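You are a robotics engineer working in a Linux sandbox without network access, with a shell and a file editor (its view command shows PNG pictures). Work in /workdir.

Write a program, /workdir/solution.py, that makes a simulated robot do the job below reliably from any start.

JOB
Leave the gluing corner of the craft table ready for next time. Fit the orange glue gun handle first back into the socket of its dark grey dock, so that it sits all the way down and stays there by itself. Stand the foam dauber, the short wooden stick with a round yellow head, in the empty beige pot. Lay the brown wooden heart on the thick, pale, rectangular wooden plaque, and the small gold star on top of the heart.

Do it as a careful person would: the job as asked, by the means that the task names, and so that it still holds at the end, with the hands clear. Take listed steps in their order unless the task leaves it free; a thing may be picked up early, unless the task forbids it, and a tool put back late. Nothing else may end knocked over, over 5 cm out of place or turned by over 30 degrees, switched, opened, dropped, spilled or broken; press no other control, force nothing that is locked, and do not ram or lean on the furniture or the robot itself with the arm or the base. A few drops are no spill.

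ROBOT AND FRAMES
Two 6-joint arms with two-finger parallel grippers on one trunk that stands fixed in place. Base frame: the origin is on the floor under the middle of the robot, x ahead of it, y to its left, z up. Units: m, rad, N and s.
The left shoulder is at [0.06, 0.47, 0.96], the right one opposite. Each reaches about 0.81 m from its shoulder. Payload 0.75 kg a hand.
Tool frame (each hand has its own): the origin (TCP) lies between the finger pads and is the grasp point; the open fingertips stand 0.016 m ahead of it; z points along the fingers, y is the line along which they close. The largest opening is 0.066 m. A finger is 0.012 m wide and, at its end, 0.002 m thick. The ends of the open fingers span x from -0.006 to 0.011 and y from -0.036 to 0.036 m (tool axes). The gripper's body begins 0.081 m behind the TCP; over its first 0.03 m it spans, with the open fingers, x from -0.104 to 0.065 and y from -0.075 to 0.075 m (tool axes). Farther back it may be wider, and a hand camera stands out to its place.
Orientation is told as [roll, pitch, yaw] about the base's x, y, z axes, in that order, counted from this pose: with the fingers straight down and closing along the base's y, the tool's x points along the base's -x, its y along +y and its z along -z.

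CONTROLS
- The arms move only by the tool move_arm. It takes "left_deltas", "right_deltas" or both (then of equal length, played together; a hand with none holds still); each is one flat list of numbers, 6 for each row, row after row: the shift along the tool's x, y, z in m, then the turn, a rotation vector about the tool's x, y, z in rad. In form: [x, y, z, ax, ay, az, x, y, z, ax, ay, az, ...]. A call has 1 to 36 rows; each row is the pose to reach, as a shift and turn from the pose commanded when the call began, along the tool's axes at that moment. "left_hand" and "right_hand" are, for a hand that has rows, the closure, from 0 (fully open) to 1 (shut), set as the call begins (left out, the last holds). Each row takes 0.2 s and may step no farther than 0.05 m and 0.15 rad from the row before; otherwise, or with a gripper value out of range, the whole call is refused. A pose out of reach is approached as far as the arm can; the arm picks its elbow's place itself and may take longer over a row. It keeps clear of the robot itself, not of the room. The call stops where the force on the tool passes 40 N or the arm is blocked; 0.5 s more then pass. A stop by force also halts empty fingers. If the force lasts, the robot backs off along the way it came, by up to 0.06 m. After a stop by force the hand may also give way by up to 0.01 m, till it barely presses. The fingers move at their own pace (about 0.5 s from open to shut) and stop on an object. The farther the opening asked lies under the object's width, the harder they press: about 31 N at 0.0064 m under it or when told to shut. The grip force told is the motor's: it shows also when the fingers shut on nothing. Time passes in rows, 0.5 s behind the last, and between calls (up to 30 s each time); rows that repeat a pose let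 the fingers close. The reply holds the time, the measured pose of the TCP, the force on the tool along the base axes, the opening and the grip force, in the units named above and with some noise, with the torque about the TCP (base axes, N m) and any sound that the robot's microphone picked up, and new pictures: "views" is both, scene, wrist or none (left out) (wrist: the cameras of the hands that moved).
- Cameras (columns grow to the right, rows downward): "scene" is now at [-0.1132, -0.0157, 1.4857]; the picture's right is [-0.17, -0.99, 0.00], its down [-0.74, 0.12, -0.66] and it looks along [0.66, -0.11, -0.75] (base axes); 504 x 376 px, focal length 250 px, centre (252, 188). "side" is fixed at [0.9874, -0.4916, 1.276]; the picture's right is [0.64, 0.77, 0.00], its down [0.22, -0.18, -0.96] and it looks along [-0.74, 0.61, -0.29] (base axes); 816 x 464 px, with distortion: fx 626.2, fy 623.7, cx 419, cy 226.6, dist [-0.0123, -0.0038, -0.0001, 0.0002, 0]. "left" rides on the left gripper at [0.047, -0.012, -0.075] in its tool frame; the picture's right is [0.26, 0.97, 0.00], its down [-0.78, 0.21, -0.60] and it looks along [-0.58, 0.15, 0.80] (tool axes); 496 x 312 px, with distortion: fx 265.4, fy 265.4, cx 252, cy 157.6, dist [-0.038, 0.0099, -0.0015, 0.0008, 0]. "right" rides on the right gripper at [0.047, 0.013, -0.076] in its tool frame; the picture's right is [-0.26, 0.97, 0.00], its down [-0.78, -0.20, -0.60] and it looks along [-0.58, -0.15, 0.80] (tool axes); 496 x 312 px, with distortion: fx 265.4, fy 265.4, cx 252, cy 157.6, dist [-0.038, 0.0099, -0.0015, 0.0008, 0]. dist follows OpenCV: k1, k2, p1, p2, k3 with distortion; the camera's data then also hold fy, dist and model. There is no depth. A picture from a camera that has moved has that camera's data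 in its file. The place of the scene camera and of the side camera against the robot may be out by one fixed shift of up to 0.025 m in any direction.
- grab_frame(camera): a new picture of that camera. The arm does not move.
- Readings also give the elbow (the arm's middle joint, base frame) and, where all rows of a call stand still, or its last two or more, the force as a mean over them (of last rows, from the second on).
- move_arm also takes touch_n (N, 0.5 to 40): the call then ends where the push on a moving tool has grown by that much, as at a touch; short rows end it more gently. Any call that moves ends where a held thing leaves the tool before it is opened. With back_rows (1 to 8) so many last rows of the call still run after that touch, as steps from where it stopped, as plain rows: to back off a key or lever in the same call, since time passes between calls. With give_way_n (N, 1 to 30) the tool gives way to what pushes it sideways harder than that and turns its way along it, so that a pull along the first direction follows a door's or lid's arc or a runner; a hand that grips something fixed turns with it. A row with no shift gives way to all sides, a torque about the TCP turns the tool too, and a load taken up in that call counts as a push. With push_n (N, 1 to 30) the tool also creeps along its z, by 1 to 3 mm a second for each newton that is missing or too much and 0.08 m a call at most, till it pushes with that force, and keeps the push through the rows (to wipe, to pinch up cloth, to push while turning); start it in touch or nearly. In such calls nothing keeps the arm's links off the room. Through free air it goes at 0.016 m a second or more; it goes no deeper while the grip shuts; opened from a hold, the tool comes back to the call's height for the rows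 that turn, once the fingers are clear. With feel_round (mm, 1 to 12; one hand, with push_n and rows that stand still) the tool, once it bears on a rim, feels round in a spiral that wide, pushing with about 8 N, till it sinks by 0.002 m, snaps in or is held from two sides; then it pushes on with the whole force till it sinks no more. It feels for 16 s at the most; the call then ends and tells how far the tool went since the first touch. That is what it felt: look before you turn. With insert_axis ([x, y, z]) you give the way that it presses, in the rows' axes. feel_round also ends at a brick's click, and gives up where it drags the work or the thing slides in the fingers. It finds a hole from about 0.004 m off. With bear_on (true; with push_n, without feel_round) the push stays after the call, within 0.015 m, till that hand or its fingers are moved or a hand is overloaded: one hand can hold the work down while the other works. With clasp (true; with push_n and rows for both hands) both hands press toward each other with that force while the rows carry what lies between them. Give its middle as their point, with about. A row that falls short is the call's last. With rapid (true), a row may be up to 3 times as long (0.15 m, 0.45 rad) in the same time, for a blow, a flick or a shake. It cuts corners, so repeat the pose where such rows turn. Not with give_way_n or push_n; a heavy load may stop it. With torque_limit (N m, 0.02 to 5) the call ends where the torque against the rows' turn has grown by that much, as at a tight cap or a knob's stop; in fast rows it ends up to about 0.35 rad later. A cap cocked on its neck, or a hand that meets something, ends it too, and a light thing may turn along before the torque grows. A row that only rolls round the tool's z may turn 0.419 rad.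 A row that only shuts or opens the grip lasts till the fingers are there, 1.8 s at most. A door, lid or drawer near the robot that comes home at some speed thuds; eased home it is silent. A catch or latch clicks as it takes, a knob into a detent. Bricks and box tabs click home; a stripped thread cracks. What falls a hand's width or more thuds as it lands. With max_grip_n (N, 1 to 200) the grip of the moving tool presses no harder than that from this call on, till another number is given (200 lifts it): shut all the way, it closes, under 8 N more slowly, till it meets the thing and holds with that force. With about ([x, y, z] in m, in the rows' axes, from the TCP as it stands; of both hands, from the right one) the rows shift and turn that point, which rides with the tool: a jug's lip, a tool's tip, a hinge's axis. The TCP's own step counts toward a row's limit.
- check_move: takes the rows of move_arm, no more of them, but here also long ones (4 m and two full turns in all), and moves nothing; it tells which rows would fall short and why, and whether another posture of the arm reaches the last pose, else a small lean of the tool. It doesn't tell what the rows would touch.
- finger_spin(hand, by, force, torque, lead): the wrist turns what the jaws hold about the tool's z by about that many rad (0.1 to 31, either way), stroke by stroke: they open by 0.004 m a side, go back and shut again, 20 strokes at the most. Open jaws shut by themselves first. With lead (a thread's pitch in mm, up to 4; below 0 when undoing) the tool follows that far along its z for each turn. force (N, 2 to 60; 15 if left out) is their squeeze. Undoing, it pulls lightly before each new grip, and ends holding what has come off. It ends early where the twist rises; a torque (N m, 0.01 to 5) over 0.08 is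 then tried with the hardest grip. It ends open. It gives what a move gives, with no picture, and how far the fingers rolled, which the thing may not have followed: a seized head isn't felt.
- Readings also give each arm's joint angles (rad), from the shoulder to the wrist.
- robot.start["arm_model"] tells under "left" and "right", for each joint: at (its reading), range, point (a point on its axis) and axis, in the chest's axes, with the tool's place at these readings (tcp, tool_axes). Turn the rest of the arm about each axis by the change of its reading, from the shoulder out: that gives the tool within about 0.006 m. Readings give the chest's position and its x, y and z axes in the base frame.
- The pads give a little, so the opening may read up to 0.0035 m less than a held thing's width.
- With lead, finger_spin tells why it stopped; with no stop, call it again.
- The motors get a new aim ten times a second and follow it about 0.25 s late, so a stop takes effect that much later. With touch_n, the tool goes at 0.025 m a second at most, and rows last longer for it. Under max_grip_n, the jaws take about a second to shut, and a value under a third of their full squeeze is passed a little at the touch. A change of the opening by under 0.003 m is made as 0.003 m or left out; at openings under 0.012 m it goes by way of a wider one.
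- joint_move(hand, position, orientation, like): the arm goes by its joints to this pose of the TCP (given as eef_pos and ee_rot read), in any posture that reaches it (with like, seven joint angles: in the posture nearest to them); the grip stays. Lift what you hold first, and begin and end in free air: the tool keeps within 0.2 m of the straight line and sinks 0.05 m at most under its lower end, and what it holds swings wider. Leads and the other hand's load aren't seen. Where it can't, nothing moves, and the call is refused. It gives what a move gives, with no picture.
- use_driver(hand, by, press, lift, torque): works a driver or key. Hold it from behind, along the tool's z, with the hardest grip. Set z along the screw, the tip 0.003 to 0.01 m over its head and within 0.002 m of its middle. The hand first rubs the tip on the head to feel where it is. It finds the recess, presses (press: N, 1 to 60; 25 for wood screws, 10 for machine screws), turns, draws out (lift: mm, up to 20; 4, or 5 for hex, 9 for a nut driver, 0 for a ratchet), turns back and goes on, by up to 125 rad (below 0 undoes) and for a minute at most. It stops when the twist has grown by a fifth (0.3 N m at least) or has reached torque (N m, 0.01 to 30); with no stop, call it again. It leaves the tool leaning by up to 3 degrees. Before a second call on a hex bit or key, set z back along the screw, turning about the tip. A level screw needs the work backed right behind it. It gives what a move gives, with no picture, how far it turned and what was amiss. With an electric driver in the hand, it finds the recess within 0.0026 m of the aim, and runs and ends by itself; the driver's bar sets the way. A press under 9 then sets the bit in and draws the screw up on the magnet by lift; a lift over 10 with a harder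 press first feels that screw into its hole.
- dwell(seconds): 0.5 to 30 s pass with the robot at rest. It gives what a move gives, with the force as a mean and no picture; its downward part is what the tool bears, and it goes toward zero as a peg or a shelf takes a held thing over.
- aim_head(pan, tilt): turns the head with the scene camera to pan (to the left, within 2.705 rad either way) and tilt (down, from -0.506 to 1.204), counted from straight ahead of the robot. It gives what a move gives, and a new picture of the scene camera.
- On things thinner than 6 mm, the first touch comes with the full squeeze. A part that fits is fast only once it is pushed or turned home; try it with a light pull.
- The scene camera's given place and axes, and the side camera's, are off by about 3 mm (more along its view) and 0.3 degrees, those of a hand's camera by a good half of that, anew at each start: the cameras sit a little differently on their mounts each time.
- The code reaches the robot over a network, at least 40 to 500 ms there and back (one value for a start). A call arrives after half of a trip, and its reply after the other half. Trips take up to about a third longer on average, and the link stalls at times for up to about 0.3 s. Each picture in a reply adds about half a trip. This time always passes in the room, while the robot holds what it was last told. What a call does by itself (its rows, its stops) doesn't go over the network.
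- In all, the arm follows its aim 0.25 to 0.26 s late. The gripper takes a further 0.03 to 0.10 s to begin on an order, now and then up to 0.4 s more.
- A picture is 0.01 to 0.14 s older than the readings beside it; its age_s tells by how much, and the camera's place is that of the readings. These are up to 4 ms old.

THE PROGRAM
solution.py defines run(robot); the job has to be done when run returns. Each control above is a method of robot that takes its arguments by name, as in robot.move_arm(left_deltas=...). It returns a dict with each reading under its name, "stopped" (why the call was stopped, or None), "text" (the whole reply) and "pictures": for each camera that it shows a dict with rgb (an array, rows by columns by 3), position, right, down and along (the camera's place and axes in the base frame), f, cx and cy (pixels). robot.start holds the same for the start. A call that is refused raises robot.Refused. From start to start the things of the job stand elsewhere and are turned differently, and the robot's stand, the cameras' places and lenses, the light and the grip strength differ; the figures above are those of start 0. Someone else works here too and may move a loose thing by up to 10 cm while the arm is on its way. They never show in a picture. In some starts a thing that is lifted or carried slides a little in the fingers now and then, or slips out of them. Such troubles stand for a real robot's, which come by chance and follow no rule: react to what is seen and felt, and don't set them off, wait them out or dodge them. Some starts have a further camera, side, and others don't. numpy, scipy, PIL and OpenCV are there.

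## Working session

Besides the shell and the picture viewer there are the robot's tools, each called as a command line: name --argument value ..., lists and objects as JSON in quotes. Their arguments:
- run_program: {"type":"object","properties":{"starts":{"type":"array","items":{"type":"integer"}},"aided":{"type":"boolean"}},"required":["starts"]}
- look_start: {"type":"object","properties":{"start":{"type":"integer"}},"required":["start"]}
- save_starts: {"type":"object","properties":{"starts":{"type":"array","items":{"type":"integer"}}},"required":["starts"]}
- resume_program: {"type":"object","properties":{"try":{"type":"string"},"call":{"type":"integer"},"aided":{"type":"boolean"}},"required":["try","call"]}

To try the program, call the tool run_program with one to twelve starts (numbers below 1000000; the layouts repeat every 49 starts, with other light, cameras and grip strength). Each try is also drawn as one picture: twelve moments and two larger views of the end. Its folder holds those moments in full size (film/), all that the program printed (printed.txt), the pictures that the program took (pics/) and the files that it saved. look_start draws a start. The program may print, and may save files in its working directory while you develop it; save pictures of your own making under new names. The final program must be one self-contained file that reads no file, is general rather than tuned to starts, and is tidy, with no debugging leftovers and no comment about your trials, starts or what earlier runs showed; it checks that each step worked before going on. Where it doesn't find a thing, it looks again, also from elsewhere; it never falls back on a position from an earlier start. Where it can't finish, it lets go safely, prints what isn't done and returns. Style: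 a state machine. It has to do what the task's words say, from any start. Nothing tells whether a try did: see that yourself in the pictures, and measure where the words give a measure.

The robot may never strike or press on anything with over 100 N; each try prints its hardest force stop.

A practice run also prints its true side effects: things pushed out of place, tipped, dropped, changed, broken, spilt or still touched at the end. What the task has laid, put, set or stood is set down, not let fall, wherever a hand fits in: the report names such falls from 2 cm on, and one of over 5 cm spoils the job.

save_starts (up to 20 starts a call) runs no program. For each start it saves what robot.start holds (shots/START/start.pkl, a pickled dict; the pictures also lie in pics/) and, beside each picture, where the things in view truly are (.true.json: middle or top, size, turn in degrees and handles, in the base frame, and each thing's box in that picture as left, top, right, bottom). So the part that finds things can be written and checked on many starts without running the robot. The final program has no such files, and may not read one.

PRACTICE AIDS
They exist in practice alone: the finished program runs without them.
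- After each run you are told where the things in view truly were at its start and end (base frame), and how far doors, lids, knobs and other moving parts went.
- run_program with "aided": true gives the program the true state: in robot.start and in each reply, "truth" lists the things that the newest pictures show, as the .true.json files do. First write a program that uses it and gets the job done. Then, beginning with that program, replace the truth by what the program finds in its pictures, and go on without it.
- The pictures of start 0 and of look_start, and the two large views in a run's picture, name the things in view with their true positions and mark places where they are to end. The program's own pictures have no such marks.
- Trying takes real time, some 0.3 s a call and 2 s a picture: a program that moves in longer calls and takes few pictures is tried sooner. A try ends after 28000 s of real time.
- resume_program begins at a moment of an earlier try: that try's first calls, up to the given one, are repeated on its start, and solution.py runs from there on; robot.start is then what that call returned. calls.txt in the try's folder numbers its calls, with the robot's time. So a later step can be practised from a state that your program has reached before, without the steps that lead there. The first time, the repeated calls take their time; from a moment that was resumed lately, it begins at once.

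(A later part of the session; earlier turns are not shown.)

```bash
cd /workdir; ls; wc -l src/*; cat dev/top.py; cat dev/build.sh
```

```text
dev
pics
runs
shots
solution.py
src
start0
   215 src/p1_geometry.py
   336 src/p2_shapes.py
   220 src/p3_pictures.py
   504 src/p4_world.py
   382 src/p5_planning.py
   148 src/p6_motion.py
   456 src/p7_job.py
  2261 total
from rep import *
def last_state(run,name='PLAN',k=-2):
    ev=events(run); st=[e for e in ev if e[0]=='state' and e[2]==name]
    e=st[k] if k<0 else [e for e in st if e[1]==k][-1]
    w,dd,j=pickle.loads(e[3]); W=world(w)
    v=[View('scene',p[2]['scene']) for p in ev if p[0]=='pic' and 'scene' in p[2] and p[1]<=e[1]]; W.overview=v[0]
    W0=world([s for s in ev if s[0]=='see' and s[2]=='scene'][0][6]); W0.prepare(v[0])
    return W,j
def top(W,extra=(),text='',S=900):
    im=np.full((int(.75*S),int(.6*S),3),255,np.uint8)[:, :, :].copy(); im=np.full((int(.55*S),int(.65*S),3),255,np.uint8)
    px=lambda P:np.c_[(0.33-P[:,1])*S,(0.80-P[:,0])*S].astype(np.int32)
    def body(b,T,c):
        for f in b.frames: cv2.polylines(im,[cv2.convexHull(px(apply(T,f)))],True,c,1)
    body(CORNER,W.thing('dock'),(200,200,200)); body(FITTINGS,W.thing('dock'),(150,200,150))
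    for n in W.base: body(SHAPES[n].solids,W.thing(n),(230,90,0) if n=='gun' else (60,60,60))
    for s in SIDES:
        for r in (.6,.7): cv2.circle(im,tuple(map(int,px(SHOULDER[s][None])[0])),int(r*S),(180,180,255),1)
    for b,T,c in extra: body(b,T,c)
    cv2.putText(im,text,(5,15),0,.5,(0,0,0),1); return im
if __name__=='__main__':
    ims=[top(last_state(r)[0],text=r) for r in sys.argv[1:]]; montage(ims,2,'/tmp/v.png')
#!/bin/bash
cd /workdir; cat src/p[1-9]*.py > solution.py
if [ "$1" != final ]; then cat dev/wrap.py >> solution.py; [ -n "$1" ] && cat "$1" >> solution.py; fi
python -c "import ast;ast.parse(open('solution.py').read())" && wc -l solution.py
```

```bash
cd /workdir; cat src/p5_planning.py
```

```text
# ---------------------------------------------------------------------------------- planning

STAND_OFF = 0.07
SAFE_HEIGHT = 0.11   # at which an empty hand passes over things that may have been moved unseen
RELAY_COST = 2.0     # of setting a thing down on the way, to take it anew
RUN_UP, PUSH = 0.02, 0.035

# A push: a hand, its tool's pose against the thing at the start, and its stroke.
Push = namedtuple('Push', 'side start stroke')


class Leg(namedtuple('Leg', 'side grasp stop')):
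    """One carry: a hand, its grasp, and the thing's pose at a stop on the table, or None if it goes to its place."""

    @property
    def relay(self):
        return self.stop is not None


class Clutter:
    """What one arm, and the thing that it holds, must keep clear of."""

    def __init__(self, world, side, without=(), other_parked=False, loaded=True):
        self.side = side
        self.held = [(SHAPES[name].solids, world.in_hand(name)) for name in world.holder
                     if loaded and world.holder[name] == side]
        self.things = [(SHAPES[name].solids, T) for name, T in world.things(without).items()]
        self.points = np.vstack([apply(T, body.points) for body, T in self.things] + [-Z])
        other = arm_parts(OTHER[side], PARKED, OPEN) if other_parked else world.arm(OTHER[side], with_load=True)
        self.other_arm = cKDTree(np.vstack([apply(T, body.points) for body, T in other]))
        self.into_dock = inv(world.thing('dock')) if 'dock' in world.known else None

    def parts(self, q, opening):
        parts = arm_parts(self.side, q, opening)
        return parts + [(body, parts[2][1] @ in_hand) for body, in_hand in self.held]

    def height(self, q, opening):
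        """How high the hand and its load are above the table."""
        return min(apply(T, body.corners)[:, 2].min() for body, T in self.parts(q, opening)[2:]) - TABLE

    def gap(self, q, opening, floor):
        """The least clearance at joint angles q; floor is the height from which it counts for fingers and load."""
        parts = self.parts(q, opening)
        tips = np.vstack([apply(T, FINGER_TIP) for _, T in parts[3:5]])
        gaps = [body.gap((tips - T[:3, 3]) @ T[:3, :3]) for body, T in self.things]
        for (body, T), height in zip(parts, (0.03, 0.08, max(floor, 0.015), floor, floor, floor)):
            points = apply(T, body.points[::3])
            near = self.points[norm(self.points - points.mean(0), axis=1) < 0.22]
            gaps += [body.gap((near - T[:3, 3]) @ T[:3, :3]), apply(T, body.corners)[:, 2].min() - TABLE - height,
                     self.other_arm.query(points[::2], distance_upper_bound=0.1)[0].min() - 0.035]
            if self.into_dock is not None:
                gaps.append(FITTINGS.gap(apply(self.into_dock, points)))
        return min(gaps)

    def gap_at(self, tool, opening, floor=-1.0):
        return self.gap(joint_angles(self.side, tool), opening, floor)


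def backed_off(tool, distance):
    """Tool poses moved back and up, in the plane between the fingers."""
    up = Z - tool[..., :3, 1] * tool[..., 2:3, 1]
    out = tool.copy()
    out[..., :3, 3] += distance * unit(up - tool[..., :3, 2])
    return out


def clears_table(tools, opening, slack=0.0):
    """Whether the open hand is above the table at tool poses; the fingertips may brush it."""
    fingers = [apply(T, FINGER_BODY.corners[:8]) for T in finger_poses(IDENTITY, opening)]
    points = np.vstack([*fingers, HAND_BODY.corners[:24]])
    return (tools[..., 2, :3] @ points.T).min(-1) + tools[..., 2, 3] > TABLE - 0.002 - slack


def reach_cost(side, tool, rise, slack=0.0):
    """The strain of working at tool poses: there, lifted, and backed off."""
    return (strain(side, tool, slack) + 0.5 * strain(side, shift(rise * Z) @ tool, slack)
            + 0.15 * strain(side, backed_off(tool, STAND_OFF), slack + 0.05))


def swing_cost(side, start, end):
    """The cost of how far the wrist rolls, and the load tips, on the way between two tool poses."""
    a, b = joint_angles(side, start), joint_angles(side, end)
    tip = norm(upward((a + b) / 2) - unit(upward(a) + upward(b)), axis=-1)
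    return np.where(tip < 0.8, (tip / 0.35) ** 2 + 0.1 * (a - b)[..., 5] ** 2, np.inf)


def goal_poses(step, support):
    """The poses in which the step's thing may end; the gun's nozzle belongs over the drip pad."""
    yaws = [0] if step.thing == 'gun' else range(0, 360, 10)
    return np.array([support @ shift(step.seat) @ turn(yaw * DEG * Z) for yaw in yaws])


def lowest_first(costs, count):
    """The indices of the lowest finite costs."""
    order = np.argsort(costs, axis=None)[:count]
    return [np.unravel_index(k, costs.shape) for k in order if np.isfinite(costs.flat[k])]


class Ends:
    """Poses in which a leg may end, and the least that it costs to go on from each.

    The full cost of going on takes long to work out; that is done by check, when it is first asked for.
    """

    def __init__(self, poses, onward=0.0, check=None):
        self.poses, self.onward, self.check = poses, onward + np.zeros(len(poses)), check
        self.unchecked = np.full(len(poses), check is not None)

    def cost(self, k):
        if self.unchecked[k]:
            self.onward[k], self.unchecked[k] = self.check(k), False
        return self.onward[k]


class CarryPlanner:
    """Chooses hand and grasp for a step, with stops on the table for a new grasp where one carry can't do it."""

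    def __init__(self, world, step):
        self.world, self.step, self.name = world, step, step.thing
        self.shape, self.grasps, self.now = SHAPES[step.thing], GRASPS[step.thing], world.thing(step.thing)
        self.support, self.rise = world.thing(step.support), step.rim + HOVER
        self.others = {name: (SHAPES[name].solids, T) for name, T in world.things({self.name}).items()}
        ground = {name for name, (body, T) in self.others.items()
                  if name == step.support or body.gap(apply(inv(T) @ self.now, self.shape.solids.points)) < 0.003}
        self.ground_points = np.vstack([apply(T, body.points) for body, T in map(self.others.get, ground)])
        self.clutter = {side: Clutter(world, side, ground | {self.name}, other_parked=True, loaded=False)
                        for side in SIDES}

    def crowding(self, side, thing, tool, opening, least=0.005):
        """The cost of having little room round the hand at a thing's place; infinite if it would touch."""
        gap, own = 1.0, apply(thing, self.shape.solids.points)
        rests_on = self.ground_points[self.ground_points[:, 2] > own[:, 2].min() + 0.004]
        entry = entry_pose(self.name, thing, tool)
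        for pose in (tool, *(backed_off(entry, distance) for distance in (0.004, 0.015, 0.035, STAND_OFF))):
            parts = [(FINGER_BODY, T) for T in finger_poses(pose, opening)] + [(HAND_BODY, pose)]
            gap = min(gap, self.clutter[side].gap_at(pose, opening),
                      *(body.gap(apply(inv(T), rests_on)) + 0.003 for body, T in parts))
            if gap < least or pose is not tool and min(body.gap(apply(inv(T), own)) for body, T in parts) < 0.001:
                return np.inf
        return (max(0.025 - gap, 0) / 0.011) ** 2

    def effort(self, side, tools, start=None, slack=0.0):
        """The cost of working at tool poses, coming from the start; infinite where the hand would be in the table."""
        costs = np.full(tools.shape[:-2], np.inf)
        clear = clears_table(tools, self.grasps.opening, slack / 20)
        costs[clear] = reach_cost(side, tools[clear], self.rise, slack)
        return costs if start is None else costs + swing_cost(side, start, tools)

    def best_end(self, side, grasp, ends, opening, start=None, least=0.005, slack=0.0):
        """The cost and the pose of the easiest of the ends for a thing that is held in this grasp."""
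        costs, best = self.effort(side, ends.poses @ grasp, start, slack), (np.inf, None)
        for k, in lowest_first(costs + ends.onward, 20):
            if costs[k] + ends.onward[k] < best[0] and costs[k] + ends.cost(k) < best[0]:
                room = self.crowding(side, ends.poses[k], ends.poses[k] @ grasp, opening, least)
                best = cheaper(best, (costs[k] + ends.cost(k) + room, ends.poses[k]))
        return best

    def estimates(self, side, costs, ends, start=None):
        """The costs of the grasps, each with that of the easiest among a sample of the ends."""
        usable, sample = np.isfinite(costs), np.flatnonzero(np.isfinite(ends.onward))
        sample, grasps = sample[::len(sample) // 400 + 1], self.grasps.poses[usable]
        efforts = self.effort(side, ends.poses[sample, None] @ grasps, None if start is None else start @ grasps)
        totals = costs.copy()
        totals[usable] += (efforts + ends.onward[sample, None]).min(0, initial=np.inf)
        return totals

    def first_leg(self, costs, ends, relay):
        """The cost and the leg of the easiest carry from where the thing is to one of the ends."""
        picks, best = self.now @ self.grasps.poses, (np.inf, None)
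        for side in SIDES:
            pick, tried = costs[side] + self.effort(side, picks), 0
            estimates = self.estimates(side, pick, ends, self.now)
            for k, in lowest_first(estimates, 400):
                if estimates[k] >= best[0] or tried == 30:
                    break
                cost = pick[k] + self.crowding(side, self.now, picks[k], self.grasps.opening)
                if cost < best[0]:
                    onward, end = self.best_end(side, self.grasps.poses[k], ends, self.grasps.release, picks[k])
                    best = cheaper(best, (cost + onward, Leg(side, self.grasps.poses[k], end if relay else None)))
                    tried += 1
        return best

    def room_at(self, stop):
        """The room that the thing has all round in this pose on the table."""
        points = apply(stop, self.shape.solids.points[::2])
        local = apply(inv(self.world.thing('dock')), points)
        room = min(0.008 - CORNER.gaps(local).max(), FITTINGS.gap(local))
        for body, T in self.others.values():
            if room > 0 and norm(T[:3, 3] - stop[:3, 3]) < 0.3:
                own = self.shape.solids.gap(apply(inv(stop) @ T, body.points))
                room = min(room, own, body.gap(apply(inv(T), points)))
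        return room

    def free_stops(self, rest):
        """Poses on the bare table in which the thing rests this way.

        One from which it could fall off costs more, and so does a cramped one for a thing that is laid on its side.
        """
        lies = rest[2, 2] < 0.9
        centred = shift(-apply(rest, self.shape.middle) * lies * (1, 1, 0)) @ rest
        poses = np.array([shift(spot) @ turn(yaw * DEG * Z) @ centred
                          for spot in self.world.bare_spots(self.name) for yaw in range(0, 360, 15)])
        rooms = np.array([self.room_at(pose) for pose in poses])
        to_edge = (TABLE_EDGES - apply(inv(self.world.thing('dock')), poses[:, :3, 3])[:, :2]).min(1)
        costs = ((np.maximum(self.shape.height + 0.015 - to_edge, 0) / 0.035) ** 2
                 + lies * (np.maximum(0.025 - rooms, 0) / 0.012) ** 2)
        return Ends(poses[rooms > 0.008], costs[rooms > 0.008])

    def stops_before(self, costs, ends, rest):
        """The stops in which the thing rests this way, with the costs of a leg from each to one of the ends."""
        stops, options, rows = self.free_stops(rest), [], []
        usable = clears_table(shift(TABLE * Z) @ rest @ self.grasps.poses, self.grasps.opening)
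        for side in SIDES:
            estimates = self.estimates(side, np.where(usable, costs[side], np.inf), ends)
            tried = ((k, *self.best_end(side, self.grasps.poses[k], ends, self.grasps.release))
                     for k, in lowest_first(estimates, 150))
            for k, cost, end in itertools.islice((option for option in tried if option[1] < np.inf), 40):
                grasp = self.grasps.poses[k]
                options.append((side, grasp))
                rows.append(costs[side][k] + cost + self.effort(side, stops.poses @ grasp, end @ grasp))
        table = np.reshape(rows, (len(options), len(stops.poses))) + stops.onward + RELAY_COST

        def check(s):
            stop = stops.poses[s]
            return min(table[k, s] + self.crowding(options[k][0], stop, stop @ options[k][1], self.grasps.opening)
                       for k, in lowest_first(table[:, s], 4))

        return Ends(stops.poses, table.min(0, initial=np.inf), check)

    def plan(self, shunned=()):
        """The next leg, or None; shunned lists hands and grasps that have failed.

        The last stop is an upright one; a thing that lies may first be laid down anew, on the same side.
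        """
        costs = {side: self.grasps.costs.copy() for side in SIDES}
        for side, grasp in shunned:
            costs[side] += 2.0 * (norm(self.grasps.poses[:, :3, :3] - grasp[:3, :3], axis=(1, 2)) < 0.5)
        ends = Ends(goal_poses(self.step, self.support))
        best = self.first_leg(costs, ends, relay=False)
        rest = max(self.shape.rests, key=lambda pose: pose[2, :3] @ self.now[2, :3])
        for rest, good_enough in ((IDENTITY, 6), (rest, 25)):
            if best[0] > good_enough:
                ends = self.stops_before(costs, ends, rest)
                best = cheaper(best, self.first_leg(costs, ends, relay=True))
        return best[1]

    def end_of(self, leg, grasp):
        """The pose in which the held thing can end its leg, given the grasp that it now has; or None."""
        poses = goal_poses(self.step, self.support)
        if leg.relay:
            poses = [nudge(leg.stop, np.r_[0, 0, 0, 0, 0, yaw * DEG]) for yaw in (0, -5, 5)]
            poses = np.array([pose for pose in poses if self.room_at(pose) > 0.004]).reshape(-1, 4, 4)
        start = self.world.tool(leg.side)
        return self.best_end(leg.side, grasp, Ends(poses), self.grasps.release, start, least=0.002, slack=0.08)[1]

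    def best_stop(self, side, grasp, origin):
        """A place on the table for a held thing that can't go on in this grasp; failing that, where it came from."""
        start = self.world.tool(side)
        for rest in self.shape.rests:
            stop = self.best_end(side, grasp, self.free_stops(rest), self.grasps.release, start, slack=0.04)[1]
            if stop is not None:
                return stop
        return origin

    def push_cost(self, way):
        """The cost of where a push this way leaves the thing: crowded, near the table's edge, or far from both arms."""
        others = cKDTree(np.vstack([apply(T, body.points)[:, :2] for body, T in self.others.values()]))
        rooms = []
        for distance in (0, PUSH / 2, PUSH):
            points = apply(self.now, self.shape.solids.points) + distance * way
            local = apply(inv(self.world.thing('dock')), points * (1, 1, 0) + TABLE * Z)
            to_edge = 0.01 - CORNER.gaps(local).max()
            rooms.append(min(others.query(points[:, :2])[0].min(), FITTINGS.gap(local), to_edge))
        if min(rooms[1:]) < min(rooms[0], 0.004) - 0.002:
            return np.inf
        before, after = (min(norm(points.mean(0) - back - shoulder) for shoulder in SHOULDER.values())
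                         for back in (PUSH * way, 0))
        return 200 * (max(0.03 - rooms[2], 0) + max(after - 0.58, 0)) if after < max(before, 0.64) else np.inf

    def push_start(self, tool, way):
        """The pose from which the shut fingers, coming this way toward the tool pose, are about to meet the thing."""
        for distance in np.arange(self.shape.height + self.shape.extent + 0.03, 0, -0.005):
            fingers = finger_poses(inv(self.now) @ shift(-distance * way) @ tool, 0.0)
            if min(FINGER_BODY.gap(apply(inv(T), self.shape.solids.points)) for T in fingers) < 0:
                to_trigger = min(FINGER_BODY.gap(apply(inv(T), TRIGGER)) for T in fingers)
                return None if self.name == 'gun' and to_trigger < 0.012 else shift(-(distance + RUN_UP) * way) @ tool
        return None

    def plan_push(self):
        """A push with the shut fingers that takes the thing off what it leans on, or into the open, or None."""
        points, best = apply(self.now, self.shape.solids.points), (np.inf, None)
        middle = np.r_[points[:, :2].mean(0), points[:, 2].min() + (0.001 if self.shape.is_flat else 0.008)]
        tools = np.array([flat_pinch(middle, heading * DEG, tilt * DEG, 0, 0.003)[0]
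                          for heading in range(0, 360, 15) for tilt in range(0, 61, 12)])
        clutter = {side: Clutter(self.world, side, {self.name}, other_parked=True) for side in SIDES}
        for way in circle(Z, 24):
            stroke, result = (RUN_UP + PUSH) * way, self.push_cost(way)
            for side in SIDES:
                costs = (result + reach_cost(side, shift(-0.04 * way) @ tools, HOVER) + strain(side, tools)
                         + 2 * (1 + tools[:, 2, 2]))
                for k, in lowest_first(costs, 6):
                    start = self.push_start(tools[k], way) if costs[k] < best[0] else None
                    if start is not None and np.isfinite(reach_cost(side, start, HOVER)):
                        cost = costs[k] + self.push_crowding(clutter[side], start, stroke)
                        best = cheaper(best, (cost, Push(side, inv(self.now) @ start, stroke)))
        return best[1]

    def push_crowding(self, clutter, start, stroke):
        """The cost of having little room round the shut fingers on their way down and along; infinite if they touch."""
        points = apply(self.now, self.shape.solids.points)
        way_down = [backed_off(start, distance) for distance in (STAND_OFF, 0.04, 0.02, 0)]
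        gaps = [clutter.gap_at(pose, 0.0) for pose in (*way_down, shift(stroke) @ start)]
        own = min(FINGER_BODY.gap(apply(inv(T), points)) for pose in way_down for T in finger_poses(pose, 0.0))
        return 100 * max(0.012 - min(gaps), 0) if min(gaps) > 0 and gaps[0] > 0.015 and own > 0.004 else np.inf


def joint_path(vias, step):
    """Joint angles along straight pieces between the vias, no more than step apart."""
    pieces = [np.linspace(a, b, int(norm((b - a) * [1, 1, 0.7, 0.4, 0.4, 0.3]) / step) + 2)[1:]
              for a, b in zip(vias, vias[1:])]
    return np.vstack(pieces)


def find_route(clutter, start, goal, opening):
    """A free way between two postures, as a list of vias: level, straight, over the top, or round about."""
    side, heights = clutter.side, np.array([clutter.height(q, opening) for q in (start, goal)])
    floor = min(0.03 if clutter.held else 0.16, *heights) - 0.025
    ends = [tool_pose(side, q) for q in (start, goal)]
    end_gaps = [clutter.gap(q, opening, floor) for q in (start, goal)]
    if end_gaps[1] < 0:
        return None

    def is_free(q):
        tip = tool_pose(side, q)[:3, 3]
        close = [gap - 0.003 for gap, T in zip(end_gaps, ends) if norm(T[:3, 3] - tip) < 0.04]
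        return clutter.gap(q, opening, floor) >= min([np.clip(min(end_gaps) - 0.003, 0.012, 0.022), *close])

    rises = (heights.max() if clutter.held else SAFE_HEIGHT) - heights
    level = [joint_angles(side, shift(rise * Z) @ T) for rise, T in zip(rises, ends) if rise > 0.01]
    ways = [level, []] if norm(ends[0][:2, 3] - ends[1][:2, 3]) > 0.05 else [[]]
    lift, draw = np.array([0, -1, 0, 0, 0.5, 0]), np.array([0, -1, 1, 0, 0, 0])
    for a, up in itertools.product((0.06, 0.12, 0.2, 0.3, 0.45, 0.6), (lift, (lift + draw) / 2, draw)):
        ways += [[(start + goal) / 2 + a * up], [start + a * up, goal + a * up]]
    chance = np.random.default_rng(0)
    for _ in range(40):
        ways.append([q + chance.uniform(0, 0.5) * lift + chance.normal(0, 0.15, 6) for q in (start, goal)])
    for way in ways:
        path = joint_path([start, *way, goal], 0.035)
        easy = all(np.isfinite(strain(side, tool_pose(side, q), 0.1)) for q in way)
        if easy and all(map(is_free, np.vstack([path[2::5], path]))):
            return [start, *way, goal]
    return None


def viewpoints(world, side, target, distance, elevation, avoid=()):
    """Tool poses that give this hand's camera a free view of the target, the best first.

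    Views along the directions in avoid come late.
    """
    rolls = np.array([turn(roll * DEG * Z) @ turn(-5 * DEG * X) for roll in range(0, 360, 20)])
    cameras, costs = [], []
    for scale, rise, heading in itertools.product((0.85, 1, 1.2, 1.45), range(20, 90, 10), range(0, 360, 15)):
        outward = turn(heading * DEG * Z) @ turn((90 + rise) * DEG * Y)
        cameras.append(shift(target) @ outward @ shift(-scale * distance * Z) @ rolls)
        again = sum(10 * max(outward[:3, 2] @ direction - 0.7, 0) for direction in avoid)
        costs.append((math.log(scale) / 0.25) ** 2 + ((rise - elevation) / 20) ** 2 + again)
    cameras = np.concatenate(cameras)
    tools = cameras @ inv(world.mount[side])
    travel = norm(joint_angles(side, tools) - world.joints(side), axis=1)
    costs = np.repeat(costs, len(rolls)) + strain(side, tools) + 0.4 * travel
    clutter = Clutter(world, side)
    screens = [(SHAPES[name].solids, T) for name, T in world.things().items()] + world.arm(OTHER[side])
    screens = [(body, inv(T)) for body, T in screens if body.gap(apply(inv(T), target[None])) > 0.02]
    aims = target + np.vstack([0.02 * circle(Z, 4), 0 * Z])
    floor = 0.06 if world.is_mapped() else 0.14
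    for k, in lowest_first(costs, 3000):
        eye = cameras[k][:3, 3]
        hidden = np.any([body.hides(apply(T, eye), apply(T, aims)) for body, T in screens], axis=0)
        if hidden.sum() <= 1 and clutter.gap_at(tools[k], OPEN, floor) > 0.035:
            yield tools[k]
```

```bash
cd /workdir; cat src/p7_job.py
```

```text
# ---------------------------------------------------------------------------------- the job

State = enum.Enum('State', 'SURVEY PLAN SEARCH PUSH REACH GRIP CARRY LOWER RELEASE RECOVER SET_ASIDE INSPECT FINISH')
MOST_TRANSITIONS, MOST_PICKS, MOST_SEARCHES, MOST_LOWERINGS, MOST_INSPECTIONS = 300, 14, 4, 4, 3


class Job:
    """The state machine. Each state is a method that returns the next one."""

    def __init__(self, robot):
        self.world = World(robot.start)
        self.driver = Driver(robot, self.world)
        self.step = self.leg = self.shove = self.seat = self.origin = self.steady_width = None
        self.fallen, self.given_up, self.views, self.watched_from = set(), set(), {}, []
        self.shunned = {step.thing: [] for step in STEPS}
        self.count = Counter()

    def run(self, state=State.SURVEY):
        for _ in range(MOST_TRANSITIONS):
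            if state is State.FINISH:
                break
            state = self.attempt(getattr(self, state.name.lower())) or State.RECOVER
        self.finish()

    @staticmethod
    def attempt(action, *arguments):
        """The result of an action, or None if it meets with a setback or can't be worked out from what is known."""
        try:
            return action(*arguments)
        except (Setback, LookupError, ValueError) as setback:
            print(f'{action.__name__}: {setback}')
            return None

    # Looking.

    def look(self, camera, wanted):
        """Takes a picture; returns the things that it bears out, and those that have moved or are gone.

        A flat thing shows too faintly to be called gone unless it is looked for.
        """
        world, before = self.world, self.world.things()
        view = self.views[camera] = self.driver.picture(camera)
        seen = world.see(view, wanted, self.fallen)
        changed = {name for name in world.known - seen - set(world.holder)
                   if (world.is_gone(view, name, 0.25) if name in wanted
                       else SHAPES[name].height > 0.03 and world.is_gone(view, name))}
        for name in seen - set(world.holder):
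            if name not in before or norm(world.thing(name)[:3, 3] - before[name][:3, 3]) > 0.025:
                changed.add(name)
            elif camera != 'scene' and world.evidence(view, name).is_plain(name):
                world.confirmed.add(name)
        world.confirmed -= changed
        return seen, changed

    def free_hands(self, target):
        """The empty hands, the nearer first."""
        return sorted(set(SIDES) - set(self.world.holder.values()), key=lambda side: norm(SHOULDER[side] - target))

    def aim_hand(self, side, target, distance, elevation, avoid=()):
        """Points a hand's camera at a point; returns whether it found a way to."""
        for tool in itertools.islice(viewpoints(self.world, side, target, distance, elevation, avoid), 3):
            goal = joint_angles(side, tool)
            if find_route(Clutter(self.world, side), self.world.joints(side), goal, OPEN):
                self.driver.travel(side, goal, **{f'{side}_hand': 0.0})
                return True
        return False

    def look_at(self, target, wanted, distance=0.27, avoid=()):
        """Looks at a point with whichever free hand can; returns what look does, and the direction of view."""
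        for side in self.free_hands(target):
            if OTHER[side] not in self.world.holder.values():
                self.driver.park(OTHER[side])
            if self.aim_hand(side, target, distance, 55, avoid):
                return *self.look(side, wanted), unit(target - self.world.tool(side)[:3, 3])
        return set(), set(), Z

    def watchers(self, target):
        """The cameras that watch a held thing: the other hand's, aimed from a new side, or the head's; and its own."""
        side = self.leg.side
        if not self.aim_hand(OTHER[side], target, 0.27 if self.step.rim else 0.23, 35, self.watched_from):
            return ['scene', side]
        self.watched_from.append(unit(target - self.world.tool(OTHER[side])[:3, 3]))
        return [OTHER[side], side]

    def may_have_slid(self):
        """Whether the hold has not been seen to be steady, or the fingers tell that it has changed since."""
        return self.steady_width is None or abs(self.world.opening[self.leg.side] - self.steady_width) > 0.0004

    def watch(self, cameras, wanted):
        """Looks at the held thing with these cameras; returns whether they bear out how it is held."""
        world, name = self.world, self.step.thing
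        before = world.in_hand(name)
        world.may_slide(name, 2.0 if self.may_have_slid() else 0.6)
        for camera in cameras:
            self.look(camera, wanted)
        borne_out = world.check_hold([self.views[camera] for camera in cameras], name)
        turned = norm(difference(world.in_hand(name), before)[3:]) > 10 * DEG
        self.steady_width = None if turned else world.opening[self.leg.side]
        return borne_out

    def confirm(self, name):
        """Checks a thing from close by, from up to three directions; forgets it if it isn't there."""
        world, tried, misses = self.world, [], 0
        while name in world.known - world.confirmed and len(tried) < 3 and misses < 2:
            target = apply(world.thing(name), SHAPES[name].middle)
            seen, changed, direction = self.look_at(target, {name}, 0.19 + SHAPES[name].extent, tried)
            tried.append(direction)
            misses += name in changed - seen
        if name not in world.confirmed:
            world.known.discard(name)
        return name in world.confirmed

    def missing(self):
        """The things whose places aren't sure, and that are still worth seeking."""
        needed = {'dock', *(name for step in self.open_steps()[:1] for name in (step.thing, step.support))}
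        return [name for name in SHAPES if not self.world.is_sure(name)
                and self.count['searches', name] < (MOST_SEARCHES if name in needed else 1)]

    def overview(self):
        """Looks with the head, the free hands out of its way."""
        for side in self.free_hands(Z):
            self.driver.park(side)
        return self.look('scene', set(SHAPES) - set(self.world.holder))

    # Judging.

    def is_done(self, step):
        world = self.world
        if not {step.thing, step.support} <= world.known or step.thing in world.holder:
            return False
        on_support = inv(world.thing(step.support)) @ world.thing(step.thing)
        off = on_support[:3, 3] - step.seat
        return (norm(off[:2]) < step.play and abs(off[2]) < 0.005 and on_support[2, 2] > math.cos(12 * DEG)
                and (step.thing != 'gun' or on_support[0, 0] > 0.9))

    def open_steps(self):
        return [step for step in STEPS if not self.is_done(step) and step.thing not in self.given_up]

    def goal(self):
        """Where the held thing is to end, by the latest that is known of its support."""
        return self.seat if self.leg.relay else self.world.thing(self.step.support) @ self.seat

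    def backed_off_freely(self, side, tool, opening, most):
        """The tool pose backed off as far as the arm and the things around allow, up to the most."""
        clutter = Clutter(self.world, side)
        for distance in np.arange(most, 0.03, -0.015):
            pose = backed_off(tool, distance)
            if np.isfinite(strain(side, pose, 0.03)) and clutter.gap_at(pose, opening) > 0.012:
                return pose
        return backed_off(tool, 0.04)

    # The states.

    def survey(self):
        for side in SIDES:
            self.driver.park(side)
        self.driver.call('aim_head', pan=0.0, tilt=0.85)
        self.overview()
        for side in SIDES:
            target = np.r_[np.mean(WORK_AREA, 0), TABLE] + 0.15 * SHOULDER[side] * Y - 0.04 * X
            if self.aim_hand(side, target, 0.34, 60):
                self.look(side, set(SHAPES))
            self.driver.park(side)
        return State.PLAN

    def plan(self):
        if self.missing():
            return State.SEARCH
        if not self.open_steps():
            return State.INSPECT
        step = self.step = self.open_steps()[0]
        self.count['picks', step.thing] += 1
        if ({step.thing, step.support} <= self.world.known and step.support not in self.given_up
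                and self.count['picks', step.thing] <= MOST_PICKS):
            planner = CarryPlanner(self.world, step)
            askew = SHAPES[step.thing].is_flat and self.world.thing(step.thing)[2, 2] < math.cos(8 * DEG)
            self.shove = planner.plan_push() if askew else None
            self.leg = None if self.shove else planner.plan(self.shunned[step.thing])
            if self.leg:
                return State.REACH
            self.shove = self.shove or planner.plan_push()
            if self.shove:
                return State.PUSH
        self.given_up.add(step.thing)
        return State.PLAN

    def search(self):
        """Finds a missing thing: where it was last, with the head, then all over the table's corner."""
        world, name = self.world, self.missing()[0]
        last = world.thing(name)[:3, 3] if name in world.base else np.r_[np.mean(WORK_AREA, 0), TABLE]
        if not self.confirm(name):
            self.count['searches', name] += 1
            self.overview()
            places = sorted(world.table_points(0.13, 0.0), key=lambda place: norm(place - last))
            for target in [last, *places[:10]]:
                if self.confirm(name):
                    break
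                self.look_at(target, {name}, avoid=[-Z] * (self.count['searches', name] % 2 == 0))
                self.fallen |= {name} & set(GRASPS)
        if self.confirm(name):
            self.count['searches', name] = 0
        return State.CARRY if world.holder else State.PLAN

    def push(self):
        """Shifts a thing that leans on another, or that can't be grasped where it is."""
        world, name, (side, start, stroke) = self.world, self.step.thing, self.shove
        planned = world.thing(name)
        tool = planned @ start
        self.driver.park(OTHER[side])
        far = self.backed_off_freely(side, tool, OPEN, 0.12)
        self.driver.travel(side, joint_angles(side, far), **{f'{side}_hand': 0.0})
        self.look(side, {name})
        self.driver.set_fingers(side, 0.0)
        self.driver.arrive(side, backed_off(tool, 0.035), GENTLE, 0.004, 0.005)
        _, changed = self.look(side, {name})
        moved = difference(world.thing(name), planned)[:3]
        if not changed and norm(moved) < 0.01:
            tool = shift(moved) @ tool
            self.driver.arrive(side, tool, SLOW, 0.003, 0.0015)
            self.driver.slide(side, shift(stroke) @ tool, SLOW, learn=False)
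            world.put(name, shift(PUSH * unit(stroke)) @ world.thing(name), TUMBLED)
            world.confirmed.discard(name)
            self.fallen.add(name)
        self.driver.slide(side, self.backed_off_freely(side, world.tool(side), 0.0, 0.1), GENTLE)
        return State.PLAN

    def reach(self):
        """Brings the open fingers round the thing by stages, and draws back if it has been moved meanwhile."""
        world, name, (side, grasp, _) = self.world, self.step.thing, self.leg
        planned, entry = world.thing(name), entry_pose(name, IDENTITY, grasp)
        self.driver.park(OTHER[side])
        far = self.backed_off_freely(side, planned @ entry, OPEN, 0.15)
        self.driver.travel(side, joint_angles(side, far), **{f'{side}_hand': 0.0})
        stages = [(backed_off(planned @ entry, 0.065), GENTLE, 0.008, 0.005),
                  (backed_off(planned @ entry, 0.028), GENTLE, 0.003, 0.005),
                  (backed_off(planned @ entry, 0.009), SLOW, 0.002, 0.005)]
        stages += [(planned @ entry, SLOW, 0.003, 0.0022)] * (name == 'heart')
        for stage, (pose, *care) in enumerate(stages):
            seen, changed = self.look(side, {name})
            moved = difference(world.thing(name), planned)
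            lost = stage > 1 and name not in seen
            if changed or lost or norm(moved[:3]) > 0.012 or norm(moved[3:]) > 12 * DEG:
                if lost:
                    world.confirmed.discard(name)
                    self.shunned[name].append((side, grasp))
                self.driver.slide(side, far, GENTLE)
                return State.PLAN
            self.driver.arrive(side, world.thing(name) @ inv(planned) @ pose, *care,
                               **{f'{side}_hand': float(1 - GRASPS[name].opening / OPEN)})
        target = world.thing(name) @ grasp
        if name == 'star':
            self.driver.slide(side, shift(-0.001 * Z) @ target, SLOW, learn=False)
        elif norm(self.driver.arrive(side, target, SLOW, 0.003, 0.0022)) > 0.006:
            raise Setback(f'the fingers are held up on their way round the {name}')
        return State.GRIP

    def grip(self):
        world, name, (side, grasp, _) = self.world, self.step.thing, self.leg
        grasps, self.origin = GRASPS[name], world.thing(name)
        self.driver.set_fingers(side, 0.0, grasps.force)
        if name == 'star' and 0.001 < world.opening[side] < 0.007:
            self.topple(side)
        if not grasps.widths[0] < world.opening[side] < grasps.widths[1]:
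            self.shunned[name].append((side, grasp))
            self.fallen.add(name)
            raise Setback(f'the fingers have shut to {world.opening[side]:.3f} m, which does not fit the {name}')
        in_hand = inv(world.tool(side)) @ self.origin
        world.hold(name, side, shift(-(in_hand @ grasp)[1, 3] * Y) @ in_hand)
        self.fallen.discard(name)
        self.count['lowerings'], self.watched_from = 0, []
        self.steady_width = world.opening[side] if self.origin[2, 2] > 0.9 else None
        self.lift()
        return State.CARRY

    def topple(self, side):
        """Tips over a flat thing that stands on its edge between the fingers."""
        self.driver.set_fingers(side, 0.016)
        self.driver.slide(side, shift(0.014 * Z) @ self.world.tool(side), SLOW)
        self.driver.slide(side, self.world.tool(side) @ shift(0.016 * Y), SLOW)

    def lift(self):
        """Raises the held thing straight up, clear of its support's rim if it is near that."""
        world, side, step = self.world, self.leg.side, self.step
        thing, support = world.thing(step.thing), world.thing(step.support)
        near = norm(thing[:2, 3] - support[:2, 3]) < 0.035
        top = support[2, 3] + step.seat[2] + step.rim + HOVER if near else TABLE + 0.04
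        rise = max(top - apply(thing, SHAPES[step.thing].solids.corners)[:, 2].min(), 0.005)
        self.driver.slide(side, shift(rise * Z) @ world.tool(side), 0.6 * GENTLE)

    def steady(self):
        """While a held thing may have sagged in the fingers, looks at it and lifts it clear anew."""
        name = self.step.thing
        for _ in range(3):
            if self.may_have_slid():
                self.watch(self.watchers(apply(self.world.thing(name), SHAPES[name].middle)), {name})
                self.lift()

    def carry(self):
        """Takes the held thing to just over its place."""
        world, step, side = self.world, self.step, self.leg.side
        if self.missing():
            return State.SEARCH
        self.count['lowerings'] += 1
        if self.count['lowerings'] > 2 * MOST_LOWERINGS:
            return State.SET_ASIDE
        if SHAPES[step.thing].is_flat:
            self.watch([side], {step.thing})
        else:
            self.steady()
        self.driver.park(OTHER[side])
        planner = CarryPlanner(world, step)
        grasp = inv(world.in_hand(step.thing))
        goal = planner.end_of(self.leg, grasp)
        if goal is None or step.support not in world.known or self.count['lowerings'] > MOST_LOWERINGS:
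            self.shunned[step.thing].append(self.leg[:2])
            goal = planner.best_stop(side, grasp, self.origin)
            self.leg = self.leg._replace(stop=goal)
        self.seat = goal if self.leg.relay else inv(planner.support) @ goal
        rise = 0.04 if self.leg.relay else step.rim + HOVER
        self.driver.travel(side, joint_angles(side, shift(rise * Z) @ goal @ grasp))
        return State.LOWER

    def lower(self):
        """Sets the held thing down by stages, watched by its own hand and by the other, or else by the head."""
        world, step, side = self.world, self.step, self.leg.side
        name, planned, rim = step.thing, self.goal(), 0.0 if self.leg.relay else step.rim
        wanted = {name} if self.leg.relay else {name, step.support}
        target, tight = apply(planned, min(SHAPES[name].height, 0.08) / 2 * Z) + rim * Z, rim and name == 'gun'
        tolerance = 0.006 if self.leg.relay else 0.0015 if tight else 0.003
        for stage, (height, leeway) in enumerate(((0.016, 2.5), (0.008, 1.5), (0.003, 1 if rim else 1.5))):
            if stage == 0 or stage == 1 and tight:
                cameras = self.watchers(target)
            if not self.watch(cameras, wanted) and self.count['lowerings'] < 3:
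                raise Setback(f'the pictures do not show how the {name} is held')
            if wanted.intersection(self.missing()) or norm(self.goal()[:3, 3] - planned[:3, 3]) > 0.015:
                self.lift()
                return State.CARRY
            self.hold_over(rim + height + 0.002 * (rim > 0), leeway * tolerance)
        if rim:
            self.driver.slide(side, self.tool_over(rim - 0.012), SLOW, learn=False)
            if world.thing(name)[2, 3] > self.goal()[2, 3] + rim - 0.005:
                raise Setback(f'the {name} has caught on the rim')
        if rim > 0.03:
            self.hold_over(0.012, 0.003, 0.6 * GENTLE)
        for depth in (0.002, 0.005):
            self.driver.slide(side, self.tool_over(-depth), SLOW, learn=False)
            if world.thing(name)[2, 3] < self.goal()[2, 3] + 0.0015:
                break
        if world.thing(name)[2, 3] > self.goal()[2, 3] + 0.007:
            raise Setback(f'the {name} does not go all the way down')
        return State.RELEASE

    def tool_over(self, height):
        """The tool's pose that has the held thing at this height over its goal."""
        return shift(height * Z) @ self.goal() @ inv(self.world.in_hand(self.step.thing))

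    def hold_over(self, height, tolerance, pace=SLOW):
        origin = self.world.in_hand(self.step.thing)[:3, 3]
        self.driver.arrive(self.leg.side, self.tool_over(height), pace, tolerance, 0.004, origin)

    def release(self):
        """Opens the fingers, draws back and looks at the result."""
        world, name, side = self.world, self.step.thing, self.leg.side
        held, goal, opening = world.thing(name), self.goal(), GRASPS[name].release
        yaw = difference(held, goal)[5]
        world.put(name, nudge(goal, np.r_[held[:2, 3] - goal[:2, 3], 0, 0, 0, yaw]), SET_DOWN)
        world.confirmed.discard(name)
        if goal[2, 2] < 0.9:
            self.fallen.add(name)
        self.driver.set_fingers(side, opening)
        tool = entry_pose(name, world.thing(name), world.tool(side))
        if name == 'heart':
            self.driver.slide(side, shift(0.004 * Z) @ tool, SLOW)
        self.driver.slide(side, backed_off(tool, 0.035), 0.6 * GENTLE)
        self.driver.slide(side, self.backed_off_freely(side, tool, OPEN, 0.13), GENTLE, **{f'{side}_hand': 0.0})
        if norm(world.q[OTHER[side]] - PARKED) > 0.2:
            self.look(OTHER[side], {name})
        self.look(side, {name})
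        self.confirm(name)
        return State.PLAN

    def recover(self):
        """Gets the working hand free again: with its thing, if it still has it."""
        world = self.world
        self.count['recoveries'] += 1
        if self.count['recoveries'] > 30:
            return State.FINISH
        for name, side in list(world.holder.items()):
            if world.opening[side] < GRASPS[name].widths[0]:
                world.put(name, shift(np.r_[world.thing(name)[:2, 3], TABLE]), NEWLY_FOUND)
                world.known.discard(name)
                self.fallen.add(name)
            else:
                self.lift()
                return State.CARRY
        for side in SIDES:
            self.draw_back(side)
        world.confirmed -= {self.step.thing} if self.step else set()
        return State.PLAN if world.overview else State.SURVEY

    def set_aside(self):
        """Gives up a carry: lets go of the thing on a free place, or else straight below."""
        world = self.world
        for name, side in list(world.holder.items()):
            if self.attempt(self.put_back, name, side) is None:
                self.attempt(self.put_down, side)
            world.put(name, world.thing(name), TUMBLED)
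            world.confirmed.discard(name)
            self.fallen.add(name)
            self.attempt(self.driver.set_fingers, side, GRASPS[name].release)
        for side in SIDES:
            self.attempt(self.draw_back, side)
        return State.PLAN

    def put_back(self, name, side):
        """Lowers a held thing onto a free place on the table; returns its pose there."""
        world = self.world
        goal = CarryPlanner(world, self.step).best_stop(side, inv(world.in_hand(name)), self.origin)
        tool = goal @ inv(world.in_hand(name))
        self.lift()
        self.driver.park(OTHER[side])
        self.driver.travel(side, joint_angles(side, shift(0.04 * Z) @ tool))
        self.driver.arrive(side, tool, SLOW, 0.005, 0.003)
        return goal

    def put_down(self, side):
        """Lowers a held thing straight down onto whatever lies under it."""
        clutter, tool, opening = Clutter(self.world, side), self.world.tool(side), self.world.opening[side]
        poses = (shift(-drop * Z) @ tool for drop in np.arange(0, tool[2, 3] - TABLE, 0.003))
        self.driver.slide(side, next((T for T in poses if clutter.gap_at(T, opening, 0.0) < 0.001), tool), SLOW)

    def draw_back(self, side):
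        """Opens an empty hand and takes it up from among the things."""
        tool = self.world.tool(side)
        if tool[2, 3] < TABLE + 0.2:
            self.driver.set_fingers(side, GRASPS[self.step.thing].release if self.step else OPEN)
            self.driver.slide(side, self.backed_off_freely(side, tool, OPEN, 0.1), 0.6 * GENTLE)

    def inspect(self):
        """With the hands clear, checks that what was done still holds."""
        self.count['inspections'] += 1
        self.overview()
        again = (self.open_steps() or self.missing()) and self.count['inspections'] < MOST_INSPECTIONS
        return State.PLAN if again else State.FINISH

    def finish(self):
        """Leaves the hands empty and clear, and says what isn't done."""
        self.set_aside()
        for side in SIDES:
            self.attempt(self.driver.park, side)
        undone = [step.words for step in STEPS if not self.is_done(step)]
        print('Not done: ' + '; '.join(undone) + '.' if undone else 'The gluing corner is ready.')


def run(robot):
    Job(robot).run()
```

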